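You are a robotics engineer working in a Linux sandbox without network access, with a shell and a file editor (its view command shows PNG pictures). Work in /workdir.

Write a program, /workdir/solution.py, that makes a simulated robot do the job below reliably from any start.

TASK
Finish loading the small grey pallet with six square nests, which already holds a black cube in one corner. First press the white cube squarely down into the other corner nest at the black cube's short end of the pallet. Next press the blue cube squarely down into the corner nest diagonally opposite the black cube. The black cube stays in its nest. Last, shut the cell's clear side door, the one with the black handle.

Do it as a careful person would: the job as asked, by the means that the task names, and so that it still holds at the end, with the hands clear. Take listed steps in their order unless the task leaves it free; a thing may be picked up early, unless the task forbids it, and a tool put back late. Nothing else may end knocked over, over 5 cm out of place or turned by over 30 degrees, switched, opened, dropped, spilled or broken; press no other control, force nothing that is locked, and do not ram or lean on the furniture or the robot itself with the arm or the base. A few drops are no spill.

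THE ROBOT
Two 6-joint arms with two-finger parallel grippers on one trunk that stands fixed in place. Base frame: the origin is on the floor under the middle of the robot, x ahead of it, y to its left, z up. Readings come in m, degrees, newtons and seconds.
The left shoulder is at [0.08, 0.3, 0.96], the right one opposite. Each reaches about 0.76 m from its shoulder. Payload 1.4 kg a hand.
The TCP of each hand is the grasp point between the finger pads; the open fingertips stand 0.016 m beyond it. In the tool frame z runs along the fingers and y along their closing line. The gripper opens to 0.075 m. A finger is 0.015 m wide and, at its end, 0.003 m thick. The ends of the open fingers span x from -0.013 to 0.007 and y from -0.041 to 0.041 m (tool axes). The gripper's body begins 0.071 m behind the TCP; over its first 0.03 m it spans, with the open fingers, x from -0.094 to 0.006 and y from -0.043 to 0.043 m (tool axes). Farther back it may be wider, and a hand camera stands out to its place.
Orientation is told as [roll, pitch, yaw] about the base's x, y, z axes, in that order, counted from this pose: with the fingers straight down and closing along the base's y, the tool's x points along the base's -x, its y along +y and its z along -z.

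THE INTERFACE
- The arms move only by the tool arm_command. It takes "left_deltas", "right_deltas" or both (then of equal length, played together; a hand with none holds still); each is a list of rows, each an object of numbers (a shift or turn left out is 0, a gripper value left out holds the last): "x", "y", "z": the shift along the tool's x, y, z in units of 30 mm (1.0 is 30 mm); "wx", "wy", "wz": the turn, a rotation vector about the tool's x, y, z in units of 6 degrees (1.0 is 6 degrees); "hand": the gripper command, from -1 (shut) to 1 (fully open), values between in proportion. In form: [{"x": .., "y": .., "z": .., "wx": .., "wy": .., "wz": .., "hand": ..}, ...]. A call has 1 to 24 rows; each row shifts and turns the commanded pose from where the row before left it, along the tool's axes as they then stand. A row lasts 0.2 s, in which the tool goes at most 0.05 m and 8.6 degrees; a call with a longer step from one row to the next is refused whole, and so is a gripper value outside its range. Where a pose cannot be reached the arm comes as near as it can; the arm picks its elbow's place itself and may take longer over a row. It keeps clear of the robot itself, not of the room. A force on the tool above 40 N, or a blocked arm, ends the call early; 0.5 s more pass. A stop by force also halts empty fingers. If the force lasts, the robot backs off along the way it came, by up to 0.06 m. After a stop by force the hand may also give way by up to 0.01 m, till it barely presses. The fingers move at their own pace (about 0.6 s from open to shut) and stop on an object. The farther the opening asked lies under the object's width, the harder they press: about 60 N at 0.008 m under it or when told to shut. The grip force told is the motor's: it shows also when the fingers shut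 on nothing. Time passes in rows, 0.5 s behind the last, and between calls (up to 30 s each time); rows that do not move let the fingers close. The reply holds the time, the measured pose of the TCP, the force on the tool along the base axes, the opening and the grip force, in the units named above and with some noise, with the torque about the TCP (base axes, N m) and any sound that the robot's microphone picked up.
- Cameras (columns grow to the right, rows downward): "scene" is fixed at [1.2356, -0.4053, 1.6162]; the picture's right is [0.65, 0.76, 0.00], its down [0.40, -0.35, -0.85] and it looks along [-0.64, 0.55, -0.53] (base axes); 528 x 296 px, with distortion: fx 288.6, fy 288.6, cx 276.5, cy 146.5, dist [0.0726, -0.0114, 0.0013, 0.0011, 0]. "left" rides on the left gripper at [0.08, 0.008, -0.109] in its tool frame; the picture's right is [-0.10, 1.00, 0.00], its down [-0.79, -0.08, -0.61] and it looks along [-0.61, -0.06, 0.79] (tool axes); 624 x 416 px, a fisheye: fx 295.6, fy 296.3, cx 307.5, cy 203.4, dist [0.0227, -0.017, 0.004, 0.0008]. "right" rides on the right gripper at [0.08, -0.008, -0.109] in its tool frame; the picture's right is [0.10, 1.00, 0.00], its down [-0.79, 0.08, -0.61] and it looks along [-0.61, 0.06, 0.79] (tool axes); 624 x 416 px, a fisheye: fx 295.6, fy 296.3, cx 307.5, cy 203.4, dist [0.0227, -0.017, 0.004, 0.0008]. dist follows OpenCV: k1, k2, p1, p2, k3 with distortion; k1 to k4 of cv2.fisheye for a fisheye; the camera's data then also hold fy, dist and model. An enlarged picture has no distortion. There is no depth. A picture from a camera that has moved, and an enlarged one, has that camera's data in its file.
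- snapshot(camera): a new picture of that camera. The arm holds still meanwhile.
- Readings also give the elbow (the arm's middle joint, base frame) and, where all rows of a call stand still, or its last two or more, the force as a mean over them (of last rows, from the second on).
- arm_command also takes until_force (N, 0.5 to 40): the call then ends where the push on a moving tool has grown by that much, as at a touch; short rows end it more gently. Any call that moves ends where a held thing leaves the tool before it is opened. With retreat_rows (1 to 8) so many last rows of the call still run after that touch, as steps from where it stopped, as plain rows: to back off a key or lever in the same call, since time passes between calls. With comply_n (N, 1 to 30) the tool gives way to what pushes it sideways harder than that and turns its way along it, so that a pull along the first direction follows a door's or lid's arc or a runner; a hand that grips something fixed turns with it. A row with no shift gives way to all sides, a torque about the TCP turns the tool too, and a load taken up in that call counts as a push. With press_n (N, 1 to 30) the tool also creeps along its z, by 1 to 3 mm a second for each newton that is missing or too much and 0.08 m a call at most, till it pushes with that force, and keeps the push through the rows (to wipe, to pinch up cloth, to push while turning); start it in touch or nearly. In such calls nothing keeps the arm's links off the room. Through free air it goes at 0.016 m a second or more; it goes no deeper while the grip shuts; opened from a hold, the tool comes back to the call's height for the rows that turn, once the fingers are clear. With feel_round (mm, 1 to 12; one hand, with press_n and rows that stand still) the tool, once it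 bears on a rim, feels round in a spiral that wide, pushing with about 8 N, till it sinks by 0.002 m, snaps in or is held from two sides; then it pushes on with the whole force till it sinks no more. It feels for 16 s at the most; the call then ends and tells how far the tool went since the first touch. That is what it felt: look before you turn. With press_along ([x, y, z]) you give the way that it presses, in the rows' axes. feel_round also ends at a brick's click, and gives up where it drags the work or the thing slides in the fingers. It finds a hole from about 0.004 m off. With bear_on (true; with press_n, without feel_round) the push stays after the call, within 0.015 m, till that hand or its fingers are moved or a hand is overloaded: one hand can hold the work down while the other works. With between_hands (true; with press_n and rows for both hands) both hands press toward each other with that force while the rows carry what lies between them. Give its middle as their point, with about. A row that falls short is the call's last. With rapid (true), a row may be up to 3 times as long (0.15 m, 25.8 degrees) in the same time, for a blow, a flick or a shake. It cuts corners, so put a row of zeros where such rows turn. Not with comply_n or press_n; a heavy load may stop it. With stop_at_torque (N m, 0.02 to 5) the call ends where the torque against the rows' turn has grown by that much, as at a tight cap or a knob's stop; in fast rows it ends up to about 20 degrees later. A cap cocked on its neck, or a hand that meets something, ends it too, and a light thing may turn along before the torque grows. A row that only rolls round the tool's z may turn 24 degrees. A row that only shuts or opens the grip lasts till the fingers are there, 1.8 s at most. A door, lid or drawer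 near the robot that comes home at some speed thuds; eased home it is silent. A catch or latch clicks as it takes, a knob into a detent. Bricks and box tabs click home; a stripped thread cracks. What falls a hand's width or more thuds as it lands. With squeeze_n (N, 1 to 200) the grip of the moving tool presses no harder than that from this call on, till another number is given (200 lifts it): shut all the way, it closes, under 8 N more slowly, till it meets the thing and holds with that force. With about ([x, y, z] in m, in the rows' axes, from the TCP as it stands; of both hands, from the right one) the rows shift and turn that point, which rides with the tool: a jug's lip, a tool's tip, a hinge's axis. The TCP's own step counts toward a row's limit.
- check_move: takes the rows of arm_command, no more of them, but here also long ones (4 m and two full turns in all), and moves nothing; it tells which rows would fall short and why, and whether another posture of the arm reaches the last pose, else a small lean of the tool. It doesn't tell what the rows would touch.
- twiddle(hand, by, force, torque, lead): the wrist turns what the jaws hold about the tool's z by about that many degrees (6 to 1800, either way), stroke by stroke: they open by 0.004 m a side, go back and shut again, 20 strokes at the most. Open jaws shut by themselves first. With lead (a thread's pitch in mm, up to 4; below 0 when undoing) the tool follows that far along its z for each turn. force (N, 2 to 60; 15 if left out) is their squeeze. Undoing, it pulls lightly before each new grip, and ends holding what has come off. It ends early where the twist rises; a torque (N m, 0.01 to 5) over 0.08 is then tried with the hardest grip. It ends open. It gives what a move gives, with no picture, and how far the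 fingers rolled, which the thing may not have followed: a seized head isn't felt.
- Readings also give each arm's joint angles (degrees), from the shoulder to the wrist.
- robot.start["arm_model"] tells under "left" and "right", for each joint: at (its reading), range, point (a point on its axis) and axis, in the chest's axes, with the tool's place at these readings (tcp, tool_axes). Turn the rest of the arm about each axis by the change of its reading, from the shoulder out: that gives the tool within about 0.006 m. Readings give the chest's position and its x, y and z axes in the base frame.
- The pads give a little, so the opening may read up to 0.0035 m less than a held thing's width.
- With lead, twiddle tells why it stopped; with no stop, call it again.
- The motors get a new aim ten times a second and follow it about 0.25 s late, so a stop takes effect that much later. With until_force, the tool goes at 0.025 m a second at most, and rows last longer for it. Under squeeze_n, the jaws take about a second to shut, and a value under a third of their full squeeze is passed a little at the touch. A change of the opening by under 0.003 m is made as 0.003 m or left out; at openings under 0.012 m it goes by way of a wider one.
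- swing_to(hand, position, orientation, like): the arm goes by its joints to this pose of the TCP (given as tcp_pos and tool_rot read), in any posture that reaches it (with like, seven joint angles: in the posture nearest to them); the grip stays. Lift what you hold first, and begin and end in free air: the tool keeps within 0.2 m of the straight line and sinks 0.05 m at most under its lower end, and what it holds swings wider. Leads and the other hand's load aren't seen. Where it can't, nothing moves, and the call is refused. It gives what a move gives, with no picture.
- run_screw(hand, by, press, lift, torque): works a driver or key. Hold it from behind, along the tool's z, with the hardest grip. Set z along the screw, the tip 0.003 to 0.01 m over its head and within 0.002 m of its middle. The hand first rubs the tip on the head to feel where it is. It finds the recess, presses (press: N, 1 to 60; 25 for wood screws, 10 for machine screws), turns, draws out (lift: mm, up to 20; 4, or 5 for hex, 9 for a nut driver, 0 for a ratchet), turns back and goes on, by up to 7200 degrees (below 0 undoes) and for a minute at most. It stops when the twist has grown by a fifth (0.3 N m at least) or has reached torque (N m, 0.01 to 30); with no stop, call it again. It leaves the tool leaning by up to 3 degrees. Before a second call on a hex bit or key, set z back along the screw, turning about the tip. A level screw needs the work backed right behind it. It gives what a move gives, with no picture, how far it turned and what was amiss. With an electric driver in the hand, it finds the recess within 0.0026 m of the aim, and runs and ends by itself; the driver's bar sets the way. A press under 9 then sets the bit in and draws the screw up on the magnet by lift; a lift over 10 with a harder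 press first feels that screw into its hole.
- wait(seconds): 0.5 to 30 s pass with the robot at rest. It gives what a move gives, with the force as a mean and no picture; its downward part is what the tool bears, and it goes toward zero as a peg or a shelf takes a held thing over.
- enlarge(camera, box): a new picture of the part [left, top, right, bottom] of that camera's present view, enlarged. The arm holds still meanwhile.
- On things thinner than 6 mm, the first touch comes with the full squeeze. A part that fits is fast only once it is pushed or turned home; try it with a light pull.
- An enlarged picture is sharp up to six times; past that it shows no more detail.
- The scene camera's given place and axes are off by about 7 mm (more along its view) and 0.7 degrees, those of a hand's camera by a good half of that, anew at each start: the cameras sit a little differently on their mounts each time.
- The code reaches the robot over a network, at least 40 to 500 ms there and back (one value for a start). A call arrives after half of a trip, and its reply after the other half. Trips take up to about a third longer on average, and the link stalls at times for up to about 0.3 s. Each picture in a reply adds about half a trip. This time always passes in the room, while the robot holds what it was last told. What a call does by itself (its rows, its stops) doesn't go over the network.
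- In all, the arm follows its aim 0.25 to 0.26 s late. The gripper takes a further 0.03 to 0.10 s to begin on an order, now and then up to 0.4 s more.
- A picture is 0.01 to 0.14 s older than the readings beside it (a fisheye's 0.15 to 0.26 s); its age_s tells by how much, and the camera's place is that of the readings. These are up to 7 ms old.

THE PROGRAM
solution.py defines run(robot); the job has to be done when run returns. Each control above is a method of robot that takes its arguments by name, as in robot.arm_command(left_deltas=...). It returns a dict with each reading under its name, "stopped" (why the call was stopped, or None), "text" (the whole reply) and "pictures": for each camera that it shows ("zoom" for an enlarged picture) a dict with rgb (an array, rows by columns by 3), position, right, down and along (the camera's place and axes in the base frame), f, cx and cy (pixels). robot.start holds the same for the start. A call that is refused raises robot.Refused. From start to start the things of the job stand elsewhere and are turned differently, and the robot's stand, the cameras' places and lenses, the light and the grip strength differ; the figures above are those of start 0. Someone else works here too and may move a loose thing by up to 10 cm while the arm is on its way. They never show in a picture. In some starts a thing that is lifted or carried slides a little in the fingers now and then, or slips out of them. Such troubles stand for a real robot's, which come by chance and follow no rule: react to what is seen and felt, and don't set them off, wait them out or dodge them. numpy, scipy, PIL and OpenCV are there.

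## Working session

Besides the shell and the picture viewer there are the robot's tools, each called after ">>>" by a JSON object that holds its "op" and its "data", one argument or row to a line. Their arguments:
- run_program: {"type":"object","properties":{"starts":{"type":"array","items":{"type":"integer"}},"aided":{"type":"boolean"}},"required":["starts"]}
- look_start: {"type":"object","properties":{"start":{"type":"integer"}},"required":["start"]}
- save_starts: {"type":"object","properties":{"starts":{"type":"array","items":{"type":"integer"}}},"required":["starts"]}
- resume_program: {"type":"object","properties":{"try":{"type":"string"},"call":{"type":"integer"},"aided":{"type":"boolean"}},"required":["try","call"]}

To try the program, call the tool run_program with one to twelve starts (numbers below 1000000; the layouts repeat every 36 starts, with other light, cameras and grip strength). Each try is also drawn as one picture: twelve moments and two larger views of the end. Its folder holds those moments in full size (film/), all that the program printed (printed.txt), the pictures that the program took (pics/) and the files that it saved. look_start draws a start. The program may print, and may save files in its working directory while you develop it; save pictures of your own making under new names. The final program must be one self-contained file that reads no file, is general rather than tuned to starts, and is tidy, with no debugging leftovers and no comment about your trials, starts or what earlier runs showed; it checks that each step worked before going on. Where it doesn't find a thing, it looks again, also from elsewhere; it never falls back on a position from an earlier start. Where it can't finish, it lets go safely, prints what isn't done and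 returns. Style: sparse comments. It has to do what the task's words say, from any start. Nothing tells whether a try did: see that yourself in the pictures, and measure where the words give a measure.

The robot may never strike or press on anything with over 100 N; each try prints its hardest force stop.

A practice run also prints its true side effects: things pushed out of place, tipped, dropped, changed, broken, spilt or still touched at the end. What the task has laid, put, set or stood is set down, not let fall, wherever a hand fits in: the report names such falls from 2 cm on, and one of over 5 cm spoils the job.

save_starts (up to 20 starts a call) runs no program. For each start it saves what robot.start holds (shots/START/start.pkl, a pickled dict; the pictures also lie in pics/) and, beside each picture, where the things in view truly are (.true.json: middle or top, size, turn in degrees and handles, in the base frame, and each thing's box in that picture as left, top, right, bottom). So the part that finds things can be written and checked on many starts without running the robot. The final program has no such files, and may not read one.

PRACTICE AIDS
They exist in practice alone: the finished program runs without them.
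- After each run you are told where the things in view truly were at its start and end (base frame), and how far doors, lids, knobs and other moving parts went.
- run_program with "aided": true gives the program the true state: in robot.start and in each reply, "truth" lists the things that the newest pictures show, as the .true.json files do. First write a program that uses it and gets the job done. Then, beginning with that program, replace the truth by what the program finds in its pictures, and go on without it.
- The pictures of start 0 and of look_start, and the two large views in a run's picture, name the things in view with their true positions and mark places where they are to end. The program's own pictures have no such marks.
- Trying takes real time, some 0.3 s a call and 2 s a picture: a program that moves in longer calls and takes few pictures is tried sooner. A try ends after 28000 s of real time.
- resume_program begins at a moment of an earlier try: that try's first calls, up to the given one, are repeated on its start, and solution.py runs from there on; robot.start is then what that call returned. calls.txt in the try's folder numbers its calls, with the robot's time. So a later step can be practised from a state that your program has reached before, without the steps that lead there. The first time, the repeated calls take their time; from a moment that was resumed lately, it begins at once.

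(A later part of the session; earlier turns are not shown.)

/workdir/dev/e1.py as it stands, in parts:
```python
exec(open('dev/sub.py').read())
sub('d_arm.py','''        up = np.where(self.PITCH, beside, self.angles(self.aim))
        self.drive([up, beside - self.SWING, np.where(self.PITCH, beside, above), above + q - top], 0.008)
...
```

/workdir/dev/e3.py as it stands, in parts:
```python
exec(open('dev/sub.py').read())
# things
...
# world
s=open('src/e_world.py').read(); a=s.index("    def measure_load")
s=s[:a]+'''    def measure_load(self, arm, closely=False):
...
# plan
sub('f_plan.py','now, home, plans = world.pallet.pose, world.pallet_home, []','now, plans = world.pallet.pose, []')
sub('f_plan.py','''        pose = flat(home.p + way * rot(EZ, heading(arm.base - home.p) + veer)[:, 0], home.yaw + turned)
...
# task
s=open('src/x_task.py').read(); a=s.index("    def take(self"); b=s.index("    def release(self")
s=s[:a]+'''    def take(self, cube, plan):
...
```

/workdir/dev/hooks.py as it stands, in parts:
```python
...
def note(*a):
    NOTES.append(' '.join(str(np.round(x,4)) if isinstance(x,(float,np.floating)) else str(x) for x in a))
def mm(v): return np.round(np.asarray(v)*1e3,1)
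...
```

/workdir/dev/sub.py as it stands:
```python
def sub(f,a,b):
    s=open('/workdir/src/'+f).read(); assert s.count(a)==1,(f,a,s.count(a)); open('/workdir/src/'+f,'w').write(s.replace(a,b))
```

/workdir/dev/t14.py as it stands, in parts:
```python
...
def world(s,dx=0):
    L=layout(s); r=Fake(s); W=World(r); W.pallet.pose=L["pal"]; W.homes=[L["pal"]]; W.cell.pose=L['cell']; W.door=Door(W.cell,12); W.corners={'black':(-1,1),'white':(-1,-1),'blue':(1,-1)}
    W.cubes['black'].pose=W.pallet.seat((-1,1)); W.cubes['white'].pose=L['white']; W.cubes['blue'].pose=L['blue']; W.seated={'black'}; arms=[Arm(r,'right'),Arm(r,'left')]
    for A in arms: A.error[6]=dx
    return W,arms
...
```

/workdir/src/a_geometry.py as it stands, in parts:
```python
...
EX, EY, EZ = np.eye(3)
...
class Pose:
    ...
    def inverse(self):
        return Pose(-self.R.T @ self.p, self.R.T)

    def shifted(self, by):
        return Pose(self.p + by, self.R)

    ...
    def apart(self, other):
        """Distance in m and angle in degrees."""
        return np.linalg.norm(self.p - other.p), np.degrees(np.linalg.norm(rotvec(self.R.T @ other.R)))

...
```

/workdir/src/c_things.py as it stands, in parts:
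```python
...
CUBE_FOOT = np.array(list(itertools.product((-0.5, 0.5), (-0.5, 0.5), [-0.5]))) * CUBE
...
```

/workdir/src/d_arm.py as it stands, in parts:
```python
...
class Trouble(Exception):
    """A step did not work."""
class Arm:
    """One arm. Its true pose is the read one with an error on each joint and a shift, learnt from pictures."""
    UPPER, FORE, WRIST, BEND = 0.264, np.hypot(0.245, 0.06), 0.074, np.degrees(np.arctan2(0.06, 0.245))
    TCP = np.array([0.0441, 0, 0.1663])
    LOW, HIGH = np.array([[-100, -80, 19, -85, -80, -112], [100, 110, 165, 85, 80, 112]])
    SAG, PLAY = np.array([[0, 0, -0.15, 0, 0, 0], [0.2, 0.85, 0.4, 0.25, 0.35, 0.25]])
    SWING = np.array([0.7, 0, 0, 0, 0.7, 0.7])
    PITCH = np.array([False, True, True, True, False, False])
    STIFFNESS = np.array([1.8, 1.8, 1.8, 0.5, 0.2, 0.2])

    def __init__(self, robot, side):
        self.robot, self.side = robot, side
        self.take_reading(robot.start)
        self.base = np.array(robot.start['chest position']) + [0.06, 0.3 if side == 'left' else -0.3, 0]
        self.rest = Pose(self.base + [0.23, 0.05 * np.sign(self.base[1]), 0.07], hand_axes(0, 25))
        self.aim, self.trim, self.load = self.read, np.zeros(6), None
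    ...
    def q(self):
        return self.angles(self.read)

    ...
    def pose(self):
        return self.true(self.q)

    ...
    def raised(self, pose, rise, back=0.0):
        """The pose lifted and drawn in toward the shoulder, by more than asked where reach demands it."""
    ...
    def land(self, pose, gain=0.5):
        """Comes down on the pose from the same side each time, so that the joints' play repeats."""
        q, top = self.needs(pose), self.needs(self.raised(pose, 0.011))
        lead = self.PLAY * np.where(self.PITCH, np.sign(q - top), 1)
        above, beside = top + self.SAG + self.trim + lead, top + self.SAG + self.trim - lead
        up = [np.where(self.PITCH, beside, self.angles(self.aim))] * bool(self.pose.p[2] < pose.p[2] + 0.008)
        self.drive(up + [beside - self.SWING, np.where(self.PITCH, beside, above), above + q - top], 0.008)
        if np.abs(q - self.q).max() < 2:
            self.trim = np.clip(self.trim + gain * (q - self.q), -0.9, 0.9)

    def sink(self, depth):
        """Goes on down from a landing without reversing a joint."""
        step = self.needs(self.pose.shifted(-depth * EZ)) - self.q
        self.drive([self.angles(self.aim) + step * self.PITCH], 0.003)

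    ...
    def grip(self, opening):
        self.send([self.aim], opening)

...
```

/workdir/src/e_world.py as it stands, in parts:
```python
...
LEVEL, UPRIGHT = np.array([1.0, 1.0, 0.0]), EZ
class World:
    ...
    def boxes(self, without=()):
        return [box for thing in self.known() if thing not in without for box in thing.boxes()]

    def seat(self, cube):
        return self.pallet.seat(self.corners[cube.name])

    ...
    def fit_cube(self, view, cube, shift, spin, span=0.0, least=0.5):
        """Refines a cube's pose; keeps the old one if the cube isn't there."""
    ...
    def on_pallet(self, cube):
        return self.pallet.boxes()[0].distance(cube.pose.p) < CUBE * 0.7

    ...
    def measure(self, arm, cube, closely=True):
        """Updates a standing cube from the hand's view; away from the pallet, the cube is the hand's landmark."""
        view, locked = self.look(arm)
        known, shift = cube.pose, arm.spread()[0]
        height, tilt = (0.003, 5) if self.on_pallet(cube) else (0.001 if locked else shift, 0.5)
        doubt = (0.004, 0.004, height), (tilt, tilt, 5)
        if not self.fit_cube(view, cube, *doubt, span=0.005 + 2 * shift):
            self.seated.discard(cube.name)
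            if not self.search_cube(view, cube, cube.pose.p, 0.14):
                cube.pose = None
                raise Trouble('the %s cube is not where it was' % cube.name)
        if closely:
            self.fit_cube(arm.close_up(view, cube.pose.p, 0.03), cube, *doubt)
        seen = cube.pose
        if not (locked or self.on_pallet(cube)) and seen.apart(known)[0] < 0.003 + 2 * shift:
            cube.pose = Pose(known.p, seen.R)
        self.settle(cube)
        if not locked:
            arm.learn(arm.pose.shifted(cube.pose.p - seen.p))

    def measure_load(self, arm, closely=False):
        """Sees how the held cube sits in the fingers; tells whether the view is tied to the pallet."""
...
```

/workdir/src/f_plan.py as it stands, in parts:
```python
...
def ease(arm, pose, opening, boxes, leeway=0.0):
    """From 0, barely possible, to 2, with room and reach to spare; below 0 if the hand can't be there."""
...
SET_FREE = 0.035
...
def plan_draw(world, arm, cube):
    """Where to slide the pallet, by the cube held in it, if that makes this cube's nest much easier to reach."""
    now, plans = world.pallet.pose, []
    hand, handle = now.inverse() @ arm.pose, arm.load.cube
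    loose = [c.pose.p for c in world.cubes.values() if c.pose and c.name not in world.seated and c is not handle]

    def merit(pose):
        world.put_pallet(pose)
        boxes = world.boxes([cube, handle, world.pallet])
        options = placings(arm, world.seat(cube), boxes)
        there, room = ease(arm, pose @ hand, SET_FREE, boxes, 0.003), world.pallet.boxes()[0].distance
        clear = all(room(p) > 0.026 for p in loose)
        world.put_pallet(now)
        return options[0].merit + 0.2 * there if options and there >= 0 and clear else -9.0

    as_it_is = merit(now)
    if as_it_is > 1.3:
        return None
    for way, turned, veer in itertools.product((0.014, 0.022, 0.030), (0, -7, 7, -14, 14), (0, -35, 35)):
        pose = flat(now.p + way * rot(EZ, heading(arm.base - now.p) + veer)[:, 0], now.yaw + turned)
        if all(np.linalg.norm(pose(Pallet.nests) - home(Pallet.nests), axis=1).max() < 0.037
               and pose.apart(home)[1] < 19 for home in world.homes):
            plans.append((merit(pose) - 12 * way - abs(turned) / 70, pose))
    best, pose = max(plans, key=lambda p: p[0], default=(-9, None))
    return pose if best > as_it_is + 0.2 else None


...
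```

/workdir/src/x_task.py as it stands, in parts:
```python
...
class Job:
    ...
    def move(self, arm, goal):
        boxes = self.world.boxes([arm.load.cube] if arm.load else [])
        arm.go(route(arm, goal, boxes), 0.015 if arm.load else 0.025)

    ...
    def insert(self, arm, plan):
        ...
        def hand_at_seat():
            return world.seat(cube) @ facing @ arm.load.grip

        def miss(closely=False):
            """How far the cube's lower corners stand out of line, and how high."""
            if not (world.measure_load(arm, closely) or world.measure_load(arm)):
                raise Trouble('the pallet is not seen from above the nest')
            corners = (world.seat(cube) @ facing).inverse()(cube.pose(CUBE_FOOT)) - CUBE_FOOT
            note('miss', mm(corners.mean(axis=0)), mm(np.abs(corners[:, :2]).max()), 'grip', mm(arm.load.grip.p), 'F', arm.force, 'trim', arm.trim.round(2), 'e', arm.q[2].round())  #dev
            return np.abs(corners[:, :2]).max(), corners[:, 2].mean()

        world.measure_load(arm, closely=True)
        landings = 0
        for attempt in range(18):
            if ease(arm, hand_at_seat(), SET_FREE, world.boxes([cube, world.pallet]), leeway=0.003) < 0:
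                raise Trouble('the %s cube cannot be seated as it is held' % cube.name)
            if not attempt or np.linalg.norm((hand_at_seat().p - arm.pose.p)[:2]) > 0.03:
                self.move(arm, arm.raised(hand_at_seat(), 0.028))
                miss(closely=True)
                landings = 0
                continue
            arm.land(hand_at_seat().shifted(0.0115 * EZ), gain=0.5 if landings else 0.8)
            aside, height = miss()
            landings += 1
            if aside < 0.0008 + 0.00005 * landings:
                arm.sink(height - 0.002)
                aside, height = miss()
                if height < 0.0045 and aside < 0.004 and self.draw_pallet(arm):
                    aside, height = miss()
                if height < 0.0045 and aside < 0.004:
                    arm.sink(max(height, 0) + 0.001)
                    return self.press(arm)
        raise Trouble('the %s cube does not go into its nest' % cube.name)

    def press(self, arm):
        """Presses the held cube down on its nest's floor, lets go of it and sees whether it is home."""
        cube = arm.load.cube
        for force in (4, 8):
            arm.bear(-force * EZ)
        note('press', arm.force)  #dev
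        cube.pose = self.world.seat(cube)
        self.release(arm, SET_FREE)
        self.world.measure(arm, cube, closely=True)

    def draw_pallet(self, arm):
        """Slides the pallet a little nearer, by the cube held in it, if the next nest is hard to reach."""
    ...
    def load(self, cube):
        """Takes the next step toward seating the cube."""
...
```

View /workdir/dev/v.png

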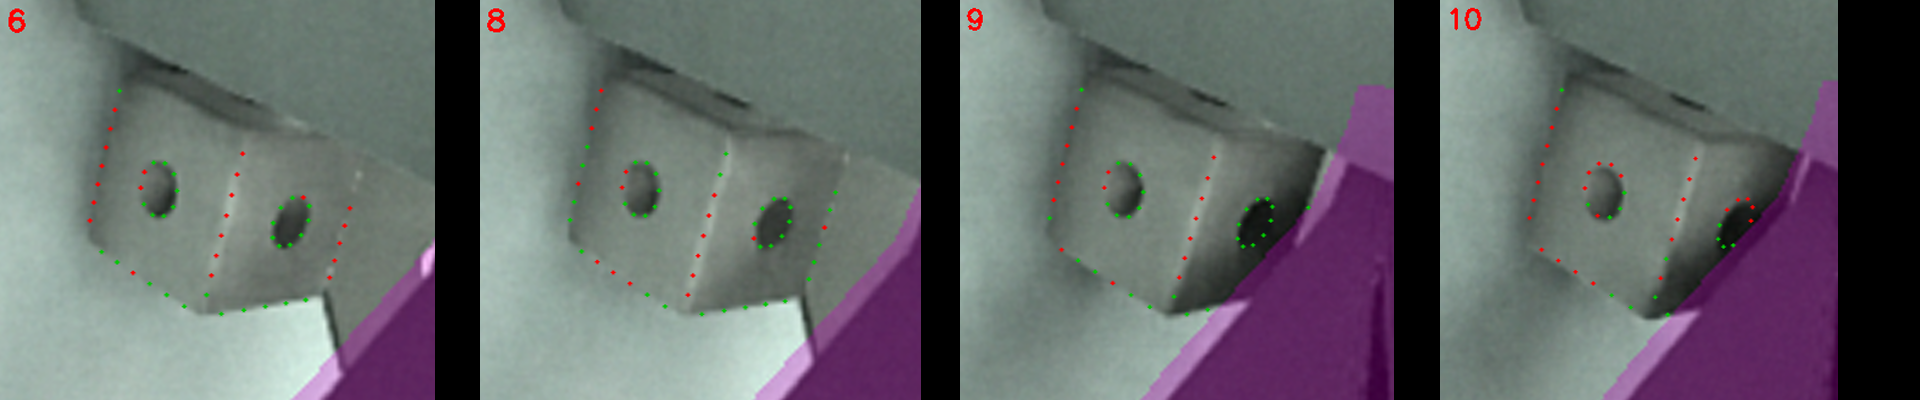

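```bash
cd /workdir; cat > /tmp/e.py <<'E'
exec(open('dev/sub.py').read())
sub('e_world.py',"if not self.fit_cube(view, cube, *doubt, span=0.005 + 2 * shift):","if not self.fit_cube(view, cube, *doubt, span=0.005 + 2 * shift, least=0.5 if self.on_pallet(cube) else 0.38):")
sub('d_arm.py',"""        lead = self.PLAY * np.where(self.PITCH, np.sign(q - top), 1)
""","""        lead = self.PLAY * self.DOWN
""")
sub('d_arm.py',"""    SWING = np.array([0.7, 0, 0, 0, 0.7, 0.7])
""","""    SWING, DOWN = np.array([[0.7, 0, 0, 0, 0.7, 0.7], [1, 1, 1, -1, 1, 1]])
""")
sub('d_arm.py',"""        if np.abs(q - self.q).max() < 2:
            self.trim = np.clip(self.trim + gain * (q - self.q), -0.9, 0.9)""","""        if np.abs(q - self.q).max() < 3:
            self.trim += gain * (q - self.q)
            self.trim /= max(1.0, np.abs(self.trim).max() / 1.5)""")
sub('f_plan.py',"itertools.product((0.014, 0.022, 0.030), (0, -7, 7, -14, 14), (0, -35, 35))","itertools.product((0.014, 0.022, 0.030, 0.036), (0, -10, 10, -20, 20), (0, -35, 35))")
sub('f_plan.py',"""max() < 0.037
               and pose.apart(home)[1] < 19""","""max() < 0.042
               and pose.apart(home)[1] < 22""")
sub('f_plan.py',"merit(pose) - 12 * way - abs(turned) / 70","merit(pose) - 10 * way - abs(turned) / 100")
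s=open('src/x_task.py').read()
a=s.index("        def miss(closely=False):"); b=s.index("    def press(self")
s=s[:a]+'''        def miss(closely=False):
            """Where the cube's lower corners stand from their places, along the nest's axes."""
            if not (world.measure_load(arm, closely) or world.measure_load(arm)):
                raise Trouble('the pallet is not seen from above the nest')
            corners = (world.seat(cube) @ facing).inverse()(cube.pose(CUBE_FOOT)) - CUBE_FOOT
            note('miss', mm(corners.mean(axis=0)), mm(np.abs(corners[:, :2]).max()), 'grip', mm(arm.load.grip.p), 'F', arm.force, 'trim', arm.trim.round(2), 'drift', mm(drift), 'e', arm.q[2].round())  #dev
            return corners

        def within(corners, aside, height=1.0):
            return np.abs(corners[:, :2]).max() < aside and corners[:, 2].mean() < height

        world.measure_load(arm, closely=True)
        landings, drift = 0, np.zeros(3)
        for attempt in range(22):
            if ease(arm, hand_at_seat(), SET_FREE, world.boxes([cube, world.pallet]), leeway=0.003) < 0:
                raise Trouble('the %s cube cannot be seated as it is held' % cube.name)
            if not attempt or np.linalg.norm((hand_at_seat().p - arm.pose.p)[:2]) > 0.03:
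                self.move(arm, arm.raised(hand_at_seat(), 0.028))
                miss(closely=True)
                landings = 0
                continue
            hover = (world.seat(cube) @ facing).R @ (0.0115 * EZ - drift)
            arm.land(hand_at_seat().shifted(hover), gain=0.5 if landings else 0.8)
            corners = above = miss()
            landings += 1
            if not within(above + drift, 0.0008 + 0.00005 * landings):
                continue
            for _ in range(3):
                arm.sink(max(corners[:, 2].mean() - 0.002, 0))
                corners = miss()
                if within(corners, 0.004, 0.0045) or not within(corners, 0.0013):
                    break
            if within(corners, 0.004, 0.0045) and self.draw_pallet(arm):
                corners = miss()
            if within(corners, 0.004, 0.0045):
                arm.sink(max(corners[:, 2].mean(), 0) + 0.001)
                return self.press(arm)
            drift = (drift + np.clip((corners - above).mean(axis=0), -0.002, 0.002) * LEVEL) / 2
        raise Trouble('the %s cube does not go into its nest' % cube.name)

'''+s[b:]
open('src/x_task.py','w').write(s)
E
python3 /tmp/e.py; python3 dev/t14.py -0.02 1 9 19 22 25 26 | cut -c1-220; python3 dev/build.py
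```

```text
 1 | 1.7 r m3.5 l55 p7 k0 o46 e68/66 DRAW 22 -20 | 1.8 (-9.0) RAKE m2.5 l65 v12 + e63 w80 > r m3.5 l53 p7 k12 o50 e62/66
 9 | 1.6 (3.1) RAKE m3.1 l56 v0 - e71 w10 > r m3.6 l55 p7 k0 o46 e60/60 DRAW 22 -20 | 1.7 (-9.0) RAKE m2.5 l65 v-12 - e57 w80 > r m3.5 l53 p7 k12 o50 e62/61
19 | 1.6 (2.3) RAKE m3.0 l61 v0 - e64 w30 > r m3.6 l55 p7 k0 o46 e62/60 DRAW 22 -20 | 1.7 (-9.0) RAKE m2.5 l65 v12 + e61 w80 > r m3.5 l53 p7 k12 o50 e61/62
22 | 1.6 r m3.3 l53 p7 k0 o46 e62/55 DRAW 14 -20 | 1.7 (-9.0) RAKE m2.8 l65 v12 + e58 w80 > r m3.7 l53 p7 k0 o46 e61/60
25 | 0.0 r m1.4 l55 p3 k0 o46 e72/37 DRAW 22 -20 | 0.6 (-9.0) RAKE m1.3 l65 v0 + e43 w60 > r m2.6 l57 p7 k0 o46 e60/51
26 | 0.1 (0.8) RAKE m1.5 l56 v-0 - e71 w50 > r m2.1 l57 p7 k0 o46 e63/42 DRAW 22 -20 | 0.6 (-9.0) RAKE m1.5 l65 v12 + e54 w70 > r m2.6 l57 p7 k0 o46 e68/49
0.44987043407228255
1773 lines
```

>>> {"op": "run_program", "data": {
  "starts": [62,61,52,70,54,39,46,65]
}}

```text
start 62: the program ran to its end; ended at 226 s after 120 calls; force stops 0; side effects: none; picture: runs/028_start62/film.png
truly, at the start (base frame, m): cube middle [0.66, -0.109, 0.892], turned 62.0 degrees; pallet front left nest top [0.684, -0.218, 0.885], turned -45.0 degrees; cube middle [0.755, -0.349, 0.892], turned -178.0 degrees; pallet front right nest top [0.744, -0.277, 0.885], turned -45.0 degrees; clear guard door middle [0.868, 0.269, 1.258], turned to 12.0 degrees (shut 0.0, open 95.0); cube middle [0.714, -0.188, 0.897], turned -45.0 degrees; cube pallet middle [0.729, -0.233, 0.886], turned -45.0 degrees; pen drawer middle [0.769, -0.318, 0.64], slid to 0.0 (shut 0.0, open 0.4)
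truly, at the end (base frame, m): cube middle [0.677, -0.204, 0.897], turned 25.0 degrees; pallet front left nest top [0.676, -0.205, 0.885], turned -63.0 degrees; cube middle [0.714, -0.28, 0.897], turned -154.0 degrees; pallet front right nest top [0.714, -0.28, 0.885], turned -63.0 degrees; clear guard door middle [0.919, 0.206, 1.258], turned to -0.0 degrees (shut 0.0, open 95.0)
truly, parts that move: clear guard door turns from 0 (shut) to 95 (open) degrees: 12 at the start, -0 to 12 on the way, -0 at the end; pen drawer slides from 0 (shut) to 400 (open) mm: 0 at the start, 0 to 0 on the way, 0 at the end; wavy front clamp lever turns from 0 (shut) to 90 (open) degrees: -0 at the start, -0 to -0 on the way, -0 at the end; wavy rear clamp lever turns from 0 (shut) to 90 (open) degrees: -0 at the start, -0 to -0 on the way, -0 at the end; spiral front clamp lever turns from 0 (shut) to 90 (open) degrees: -0 at the start, -0 to -0 on the way, -0 at the end; spiral rear clamp lever turns from 0 (shut) to 90 (open) degrees: -0 at the start, -0 to -0 on the way, -0 at the end; cube drawer slides from 0 (shut) to 400 (open) mm: 0 at the start, 0 to 0 on the way, 0 at the end
Done.

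start 61: the program ran to its end; ended at 227 s after 115 calls; force stops 0; side effects: none; picture: runs/028_start61/film.png
truly, at the start (base frame, m): cube middle [0.602, -0.013, 0.892], turned 42.0 degrees; pallet front left nest top [0.676, -0.085, 0.885], turned -45.0 degrees; cube middle [0.765, -0.27, 0.892], turned 95.0 degrees; pallet front right nest top [0.735, -0.144, 0.885], turned -45.0 degrees; clear guard door middle [0.868, 0.41, 1.258], turned to 12.0 degrees (shut 0.0, open 95.0); cube pallet middle [0.721, -0.1, 0.886], turned -45.0 degrees; cube middle [0.706, -0.055, 0.897], turned -45.0 degrees
truly, at the end (base frame, m): cube middle [0.67, -0.072, 0.897], turned 27.0 degrees; pallet front left nest top [0.67, -0.073, 0.885], turned -63.0 degrees; cube middle [0.709, -0.147, 0.897], turned 117.0 degrees; pallet front right nest top [0.708, -0.147, 0.885], turned -63.0 degrees; clear guard door middle [0.919, 0.347, 1.258], turned to -0.0 degrees (shut 0.0, open 95.0)
truly, parts that move: clear guard door turns from 0 (shut) to 95 (open) degrees: 12 at the start, -0 to 12 on the way, -0 at the end; wavy front clamp lever turns from 0 (shut) to 90 (open) degrees: -0 at the start, -0 to -0 on the way, -0 at the end; wavy rear clamp lever turns from 0 (shut) to 90 (open) degrees: -0 at the start, -0 to -0 on the way, -0 at the end; spiral front clamp lever turns from 0 (shut) to 90 (open) degrees: -0 at the start, -0 to -0 on the way, -0 at the end; spiral rear clamp lever turns from 0 (shut) to 90 (open) degrees: -0 at the start, -0 to -0 on the way, -0 at the end; pen drawer slides from 0 (shut) to 400 (open) mm: 0 at the start, 0 to 0 on the way, 0 at the end; cube drawer slides from 0 (shut) to 400 (open) mm: 0 at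 the start, 0 to 0 on the way, 0 at the end
Done.

start 52: the program ran to its end; ended at 258 s after 144 calls; force stops 0; side effects: none; picture: runs/028_start52/film.png
truly, at the start (base frame, m): cube middle [0.573, 0.192, 0.892], turned 172.0 degrees; pallet front left nest top [0.557, 0.064, 0.885], turned -45.0 degrees; cube middle [0.689, -0.089, 0.892], turned -81.0 degrees; pallet front right nest top [0.617, 0.004, 0.885], turned -45.0 degrees; clear guard door middle [0.797, 0.552, 1.258], turned to 12.0 degrees (shut 0.0, open 95.0); cube middle [0.587, 0.093, 0.897], turned -45.0 degrees; cube pallet middle [0.602, 0.049, 0.886], turned -45.0 degrees; pen middle [0.569, 0.068, 0.615], turned -49.0 degrees; wavy contour stand middle [0.794, 0.152, 1.019], turned -90.0 degrees; wavy rear clamp lever middle [0.795, 0.181, 0.894], turned to -0.0 degrees (shut 0.0, open 90.0); spiral contour stand middle [0.829, 0.258, 1.029], turned -90.0 degrees; spiral rear clamp lever middle [0.831, 0.287, 0.894], turned to -0.0 degrees (shut 0.0, open 90.0); wavy front clamp lever middle [0.795, 0.11, 0.894], turned to -0.0 degrees (shut 0.0, open 90.0); spiral front clamp lever middle [0.831, 0.216, 0.894], turned to -0.0 degrees (shut 0.0, open 90.0); pen middle [0.616, 0.021, 0.615], turned -46.0 degrees
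truly, at the end (base frame, m): cube middle [0.56, 0.066, 0.897], turned 136.0 degrees; pallet front left nest top [0.56, 0.065, 0.885], turned -45.0 degrees; cube middle [0.62, 0.006, 0.897], turned -45.0 degrees; pallet front right nest top [0.619, 0.006, 0.885], turned -45.0 degrees; clear guard door middle [0.848, 0.489, 1.258], turned to -0.0 degrees (shut 0.0, open 95.0); cube middle [0.589, 0.095, 0.897], turned -45.0 degrees
truly, parts that move: clear guard door turns from 0 (shut) to 95 (open) degrees: 12 at the start, -0 to 12 on the way, -0 at the end; wavy rear clamp lever turns from 0 (shut) to 90 (open) degrees: -0 at the start, -0 to -0 on the way, -0 at the end; spiral rear clamp lever turns from 0 (shut) to 90 (open) degrees: -0 at the start, -0 to -0 on the way, -0 at the end; wavy front clamp lever turns from 0 (shut) to 90 (open) degrees: -0 at the start, -0 to -0 on the way, -0 at the end; spiral front clamp lever turns from 0 (shut) to 90 (open) degrees: -0 at the start, -0 to -0 on the way, -0 at the end; pen drawer slides from 0 (shut) to 400 (open) mm: 0 at the start, 0 to 0 on the way, 0 at the end; magazine front clamp lever turns from 0 (shut) to 90 (open) degrees: -0 at the start, -0 to -0 on the way, -0 at the end
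Setback: the white cube sits askew in the fingers
Done.

start 70: the program ran to its end; ended at 202 s after 113 calls; force stops 0; side effects: none; picture: runs/028_start70/film.png
truly, at the start (base frame, m): cube middle [0.607, 0.102, 0.892], turned -59.0 degrees; pallet front left nest top [0.557, -0.007, 0.885], turned -45.0 degrees; cube middle [0.732, -0.185, 0.892], turned -167.0 degrees; pallet front right nest top [0.617, -0.066, 0.885], turned -45.0 degrees; clear guard door middle [0.797, 0.481, 1.258], turned to 12.0 degrees (shut 0.0, open 95.0); cube pallet middle [0.602, -0.022, 0.886], turned -45.0 degrees; cube middle [0.587, 0.023, 0.897], turned -45.0 degrees; pen middle [0.569, -0.003, 0.615], turned -49.0 degrees; pen drawer middle [0.698, -0.106, 0.64], slid to 0.0 (shut 0.0, open 0.4)
truly, at the end (base frame, m): cube middle [0.558, -0.007, 0.897], turned -45.0 degrees; pallet front left nest top [0.557, -0.007, 0.885], turned -45.0 degrees; cube middle [0.618, -0.066, 0.897], turned -135.0 degrees; pallet front right nest top [0.617, -0.066, 0.885], turned -45.0 degrees; clear guard door middle [0.848, 0.418, 1.258], turned to -0.0 degrees (shut 0.0, open 95.0)
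truly, parts that move: clear guard door turns from 0 (shut) to 95 (open) degrees: 12 at the start, -0 to 12 on the way, -0 at the end; pen drawer slides from 0 (shut) to 400 (open) mm: 0 at the start, 0 to 0 on the way, 0 at the end; wavy front clamp lever turns from 0 (shut) to 90 (open) degrees: -0 at the start, -0 to -0 on the way, -0 at the end; spiral front clamp lever turns from 0 (shut) to 90 (open) degrees: -0 at the start, -0 to -0 on the way, -0 at the end; wavy rear clamp lever turns from 0 (shut) to 90 (open) degrees: -0 at the start, -0 to -0 on the way, -0 at the end; cube drawer slides from 0 (shut) to 400 (open) mm: 0 at the start, 0 to 0 on the way, 0 at the end; main switch turns from 0 (shut) to 90 (open) degrees: 90 at the start, 90 to 90 on the way, 90 at the end
Done.

start 54: the program ran to its end; ended at 180 s after 103 calls; force stops 0; side effects: none; picture: runs/028_start54/film.png
truly, at the start (base frame, m): cube middle [0.523, -0.018, 0.892], turned 130.0 degrees; pallet front left nest top [0.606, -0.084, 0.885], turned -45.0 degrees; cube middle [0.696, -0.245, 0.892], turned -96.0 degrees; pallet front right nest top [0.665, -0.144, 0.885], turned -45.0 degrees; clear guard door middle [0.797, 0.41, 1.258], turned to 12.0 degrees (shut 0.0, open 95.0); cube pallet middle [0.651, -0.099, 0.886], turned -45.0 degrees; cube middle [0.636, -0.054, 0.897], turned -45.0 degrees; pen middle [0.569, -0.074, 0.615], turned -49.0 degrees; pen drawer middle [0.698, -0.177, 0.64], slid to 0.0 (shut 0.0, open 0.4); sticky notes middle [0.735, -0.24, 0.614], turned -40.0 degrees
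truly, at the end (base frame, m): cube middle [0.607, -0.085, 0.897], turned 135.0 degrees; pallet front left nest top [0.607, -0.084, 0.885], turned -45.0 degrees; cube middle [0.667, -0.143, 0.897], turned -45.0 degrees; pallet front right nest top [0.666, -0.143, 0.885], turned -45.0 degrees; clear guard door middle [0.848, 0.347, 1.258], turned to -0.0 degrees (shut 0.0, open 95.0)
truly, parts that move: clear guard door turns from 0 (shut) to 95 (open) degrees: 12 at the start, -0 to 12 on the way, -0 at the end; pen drawer slides from 0 (shut) to 400 (open) mm: 0 at the start, 0 to 0 on the way, 0 at the end; wavy front clamp lever turns from 0 (shut) to 90 (open) degrees: -0 at the start, -0 to -0 on the way, -0 at the end; wavy rear clamp lever turns from 0 (shut) to 90 (open) degrees: -0 at the start, -0 to -0 on the way, -0 at the end; spiral front clamp lever turns from 0 (shut) to 90 (open) degrees: -0 at the start, -0 to -0 on the way, -0 at the end; spiral rear clamp lever turns from 0 (shut) to 90 (open) degrees: -0 at the start, -0 to -0 on the way, -0 at the end
Done.

start 39: the program ran to its end; ended at 196 s after 98 calls; force stops 0; side effects: none; picture: runs/028_start39/film.png
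truly, at the start (base frame, m): cube middle [0.538, 0.001, 0.892], turned -102.0 degrees; pallet front left nest top [0.598, -0.092, 0.885], turned -45.0 degrees; cube middle [0.723, -0.276, 0.892], turned 73.0 degrees; pallet front right nest top [0.658, -0.151, 0.885], turned -45.0 degrees; clear guard door middle [0.797, 0.41, 1.258], turned to 12.0 degrees (shut 0.0, open 95.0); cube pallet middle [0.643, -0.107, 0.886], turned -45.0 degrees; cube middle [0.628, -0.062, 0.897], turned -45.0 degrees; pen middle [0.569, -0.074, 0.615], turned -49.0 degrees; pen drawer middle [0.698, -0.177, 0.64], slid to 0.0 (shut 0.0, open 0.4); sticky notes middle [0.735, -0.24, 0.614], turned -40.0 degrees
truly, at the end (base frame, m): cube middle [0.601, -0.091, 0.897], turned -45.0 degrees; pallet front left nest top [0.6, -0.091, 0.885], turned -45.0 degrees; cube middle [0.661, -0.151, 0.897], turned 135.0 degrees; pallet front right nest top [0.659, -0.151, 0.885], turned -45.0 degrees; clear guard door middle [0.848, 0.347, 1.258], turned to -0.0 degrees (shut 0.0, open 95.0)
truly, parts that move: clear guard door turns from 0 (shut) to 95 (open) degrees: 12 at the start, -0 to 12 on the way, -0 at the end; pen drawer slides from 0 (shut) to 400 (open) mm: 0 at the start, 0 to 0 on the way, 0 at the end; wavy front clamp lever turns from 0 (shut) to 90 (open) degrees: -0 at the start, -0 to -0 on the way, -0 at the end; wavy rear clamp lever turns from 0 (shut) to 90 (open) degrees: -0 at the start, -0 to -0 on the way, -0 at the end; spiral front clamp lever turns from 0 (shut) to 90 (open) degrees: -0 at the start, -0 to -0 on the way, -0 at the end; spiral rear clamp lever turns from 0 (shut) to 90 (open) degrees: -0 at the start, -0 to -0 on the way, -0 at the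 end; main switch turns from 0 (shut) to 90 (open) degrees: 90 at the start, 90 to 90 on the way, 90 at the end; cube drawer slides from 0 (shut) to 400 (open) mm: 0 at the start, 0 to 0 on the way, 0 at the end
Done.

start 46: the program ran to its end; ended at 199 s after 108 calls; force stops 0; side effects: none; picture: runs/028_start46/film.png
truly, at the start (base frame, m): cube middle [0.607, 0.017, 0.892], turned 44.0 degrees; pallet front left nest top [0.561, -0.082, 0.885], turned -45.0 degrees; cube middle [0.724, -0.283, 0.892], turned -123.0 degrees; pallet front right nest top [0.621, -0.141, 0.885], turned -45.0 degrees; clear guard door middle [0.797, 0.41, 1.258], turned to 12.0 degrees (shut 0.0, open 95.0); cube pallet middle [0.606, -0.097, 0.886], turned -45.0 degrees; cube middle [0.591, -0.052, 0.897], turned -45.0 degrees; pen middle [0.569, -0.074, 0.615], turned -49.0 degrees; pen drawer middle [0.698, -0.177, 0.64], slid to 0.0 (shut 0.0, open 0.4); sticky notes middle [0.735, -0.24, 0.614], turned -40.0 degrees
truly, at the end (base frame, m): cube middle [0.564, -0.081, 0.897], turned 45.0 degrees; pallet front left nest top [0.563, -0.081, 0.885], turned -45.0 degrees; cube middle [0.623, -0.141, 0.897], turned -46.0 degrees; pallet front right nest top [0.622, -0.141, 0.885], turned -45.0 degrees; clear guard door middle [0.848, 0.347, 1.258], turned to -0.0 degrees (shut 0.0, open 95.0); cube pallet middle [0.607, -0.096, 0.886], turned -45.0 degrees; cube middle [0.592, -0.052, 0.897], turned -45.0 degrees
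truly, parts that move: clear guard door turns from 0 (shut) to 95 (open) degrees: 12 at the start, -0 to 12 on the way, -0 at the end; pen drawer slides from 0 (shut) to 400 (open) mm: 0 at the start, 0 to 0 on the way, 0 at the end; wavy front clamp lever turns from 0 (shut) to 90 (open) degrees: -0 at the start, -0 to -0 on the way, -0 at the end; wavy rear clamp lever turns from 0 (shut) to 90 (open) degrees: -0 at the start, -0 to -0 on the way, -0 at the end; spiral front clamp lever turns from 0 (shut) to 90 (open) degrees: -0 at the start, -0 to -0 on the way, -0 at the end; spiral rear clamp lever turns from 0 (shut) to 90 (open) degrees: -0 at the start, -0 to -0 on the way, -0 at the end; cube drawer slides from 0 (shut) to 400 (open) mm: 0 at the start, 0 to 0 on the way, 0 at the end
Done.

start 65: the program ran to its end; ended at 193 s after 107 calls; force stops 0; side effects: none; picture: runs/028_start65/film.png
truly, at the start (base frame, m): cube middle [0.588, -0.014, 0.892], turned -30.0 degrees; pallet front left nest top [0.594, -0.115, 0.885], turned -45.0 degrees; cube middle [0.733, -0.27, 0.892], turned 54.0 degrees; pallet front right nest top [0.653, -0.174, 0.885], turned -45.0 degrees; clear guard door middle [0.833, 0.375, 1.258], turned to 12.0 degrees (shut 0.0, open 95.0); cube pallet middle [0.639, -0.129, 0.886], turned -45.0 degrees; cube middle [0.624, -0.085, 0.897], turned -45.0 degrees; pen drawer middle [0.733, -0.212, 0.64], slid to 0.0 (shut 0.0, open 0.4)
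truly, at the end (base frame, m): cube middle [0.596, -0.113, 0.897], turned -45.0 degrees; pallet front left nest top [0.596, -0.114, 0.885], turned -45.0 degrees; cube middle [0.656, -0.173, 0.897], turned 135.0 degrees; pallet front right nest top [0.655, -0.173, 0.885], turned -45.0 degrees; clear guard door middle [0.883, 0.312, 1.258], turned to -0.0 degrees (shut 0.0, open 95.0); cube pallet middle [0.64, -0.128, 0.886], turned -45.0 degrees; cube middle [0.625, -0.084, 0.897], turned -45.0 degrees
truly, parts that move: clear guard door turns from 0 (shut) to 95 (open) degrees: 12 at the start, -0 to 12 on the way, -0 at the end; pen drawer slides from 0 (shut) to 400 (open) mm: 0 at the start, 0 to 0 on the way, 0 at the end; wavy front clamp lever turns from 0 (shut) to 90 (open) degrees: -0 at the start, -0 to -0 on the way, -0 at the end; spiral front clamp lever turns from 0 (shut) to 90 (open) degrees: -0 at the start, -0 to -0 on the way, -0 at the end; cube drawer slides from 0 (shut) to 400 (open) mm: 0 at the start, 0 to 0 on the way, 0 at the end
Done.
```

```bash
cd /workdir; python3 dev/s.py 027
```

```text
(no output)
```

```bash
cd /workdir && ls && wc -l src/*.py && python3 dev/s.py 028
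```

```text
dev
pics
runs
shots
solution.py
src
start0
  103 src/a_geometry.py
  263 src/b_vision.py
  225 src/c_things.py
  239 src/d_arm.py
  284 src/e_world.py
  272 src/f_plan.py
  340 src/x_task.py
 1726 total
028_start39 locks 22 [0.79, 0.83, 0.84, 0.85] 
  white2.0directright,3.9,48,7,0,46 0/16 1/-0 e64.0 w24.1 | b 3.9/27 1.4/10 1.2/12 0.5/11 0.1/1 e71.0 S[-0.1,-1.3,0.4]
  blue1.5rakeright,2.7,61 5/16 1/20 1/-1 e67.0 raked(0.,0.,0.,0.70)
  blue1.5directright,3.5,55,7,0,46 1/15 0/-0 e83.0 w24.1 | 4.7/26 0.3/12 0.7/2 e59.0 S[-1.,-1.2,0.7] door(1.0,10.69)<click> push-0.5/9.2 door(1.0,0.167)
028_start46 locks 16 [0.79, 0.79, 0.81, 0.81] 
  white2.0directright,3.8,51,7,0,46 3/13 2/17 2/1 e62.0 w24.2 | 2.9/27 2.2/12 1.3/11 0.5/13 b 0.4/1 e92.0 S[-0.4,-1.,0.2]
  blue2.0rakeright,3.2,56 3/20 2/14 2/3 2/1 e67.0 raked(0.,0.,0.,1.93)
  blue2.0directright,4.0,45,7,0,46 1/14 1/2 1/0 e66.0 w24.2 | 2.3/28 1.2/10 0.7/13 0.1/1 e65.0 S[-0.5,-1.2,0.3] door(1.0,12.27)<click> push-1.0/10.0 door(1.0,0.362)
028_start52 locks 28 [0.63, 0.66, 0.77, 0.8] 
  white1.9fetchleft,1.8,48,7,-35,55 door(1.0,11.99)
  white1.9fetchleft,1.8,48,7,-35,55 0/16 1/-1 e66.0 w32.6 |
  !!the white cube sits askew in the fingers 
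  white1.9rakeright,3.2,56 2/16 2/-0 e65.0 raked(0.,0.,0.,-1.1)
  white1.9directright,3.8,48,7,0,46 4/16 2/16 1/-1 e64.0 w24.1 | b 4.3/26 2.9/8 0.8/11 b 0.6/5 b 1.1/1 e60.0 S[0.8,-1.2,0.2]
  blue1.6rakeright,3.1,56 5/20 1/17 1/-0 e61.0 raked(0.,0.,0.,-1.6)
  blue1.6directright,3.6,55,7,0,46 2/17 0/0 e66.0 w24.1 | 2.0/26 2.0/10 0.5/13 0.5/0 e63.0 S[-0.4,-0.9,-0.5] door(1.0,11.87)<click> push-1.0/8.4 door(1.0,0.03)
028_start54 locks 32 [0.75, 0.81, 0.81, 0.83] 
  white2.0directright,4.0,45,7,0,46 2/17 1/-2 e87.0 w24.2 | 1.8/26 3.0/9 1.2/12 0.1/7 0.4/6 0.8/2 e62.0 S[-0.4,0.6,0.3]
  blue1.6directright,3.4,53,7,0,46 4/17 2/18 1/2 1/-1 e61.0 w24.2 | 3.4/28 0.9/12 2.3/7 2.0/14 1.1/9 1.6/12 2.3/10 2.2/13 0.8/13 1.3/1 e57.0 S[-0.8,-0.4,0.2] door(1.0,11.55)<click> push-0.5/6.4 door(1.0,0.286)
028_start61 locks 29 [0.8, 0.81, 0.81, 0.82] 
  white1.1directright,2.8,53,7,0,46 3/16 1/18 3/-3 e77.0 w24.0 | 4.1/26 5.1/8 3.0/9 1.5/8 2.2/12 0.9/9 0.7/3 DRAW follow(0.86,3.5,0.2,0.3,2.394) 2.3/2 e66.0 S[0.8,-1.8,0.1]
  blue1.3rakeright,2.7,65 4/20 2/21 2/0 e61.0 raked(0.,0.,0.,1.10)
  blue1.4directright,3.4,55,7,0,46 2/17 2/0 e64.0 w24.0 | 3.3/24 1.1/10 1.0/7 1.7/10 0.5/15 0.3/1 e58.0 S[-0.5,-0.9,0.3] door(1.0,11.97)<click> push-1.0/6.8 door(1.0,0.440)
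028_start62 locks 29 [0.67, 0.67, 0.81, 0.83] 
  white1.2directright,2.5,55,7,-12,50 1/16 2/-2 e62.0 w24.1 | 0.8/24 1.8/11 2.2/10 1.2/10 2.0/9 1.6/16 1.6/7 1.8/13 0.8/13 0.8/2 DRAW follow(0.84,3.7,-1.9,-0.2,1.345) 1.1/2 e76.0 S[0.6,-1.2,0.2]
  blue1.1rakeright,2.3,65 5/17 1/19 2/0 e62.0 raked(0.,0.,0.,-1.5)
  blue1.1directright,3.1,55,7,0,46 3/14 3/1 e77.0 w24.1 | 2.4/26 1.4/9 1.3/8 2.2/9 0.7/10 0.5/2 e53.0 S[-0.2,-0.2,0.1] door(0.0,10.19) door(1.0,11.34)<click> push0.0/8.4 door(1.0,-0.09)
028_start65 locks 17 [0.61, 0.82, 0.82, 0.82] 
  white2.0directright,3.8,51,7,0,46 2/16 3/-1 e63.0 w24.0 | 2.2/26 1.2/10 1.7/11 1.6/9 0.6/12 0.8/2 e81.0 S[0.5,-2.,1.1]
  blue1.7rakeright,2.9,61 3/16 0/20 1/0 e61.0 raked(0.,0.,0.,-0.1)
  blue1.7directright,3.7,53,7,0,46 6/14 2/18 3/0 e62.0 w24.0 | 4.9/26 0.4/11 1.0/0 e61.0 S[-0.5,-0.8,0.2] door(1.0,11.47)<click> push-1.5/6.1 door(1.0,0.021)
028_start70 locks 23 [0.62, 0.84, 0.84, 0.85] 
  white2.0rakeright,3.2,61 2/19 2/1 e64.0 raked(0.,0.,0.,-0.2)
  white2.0directright,3.3,53,7,0,46 3/16 1/12 0/5 0/-1 e55.0 w24.0 | 2.4/27 0.4/12 0.9/2 e85.0 S[0.2,-1.3,0.1]
  blue1.9rakeright,3.2,61 4/17 1/19 2/0 e61.0 raked(0.,0.,0.,-0.8)
  blue1.9directright,3.8,48,7,0,46 1/15 0/0 e57.0 w24.0 | 3.2/25 1.1/13 0.8/9 1.0/4 e62.0 S[-0.9,-1.5,0.3] door(1.0,12.17)<click> push-1.0/8.2 door(1.0,0.446)
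```

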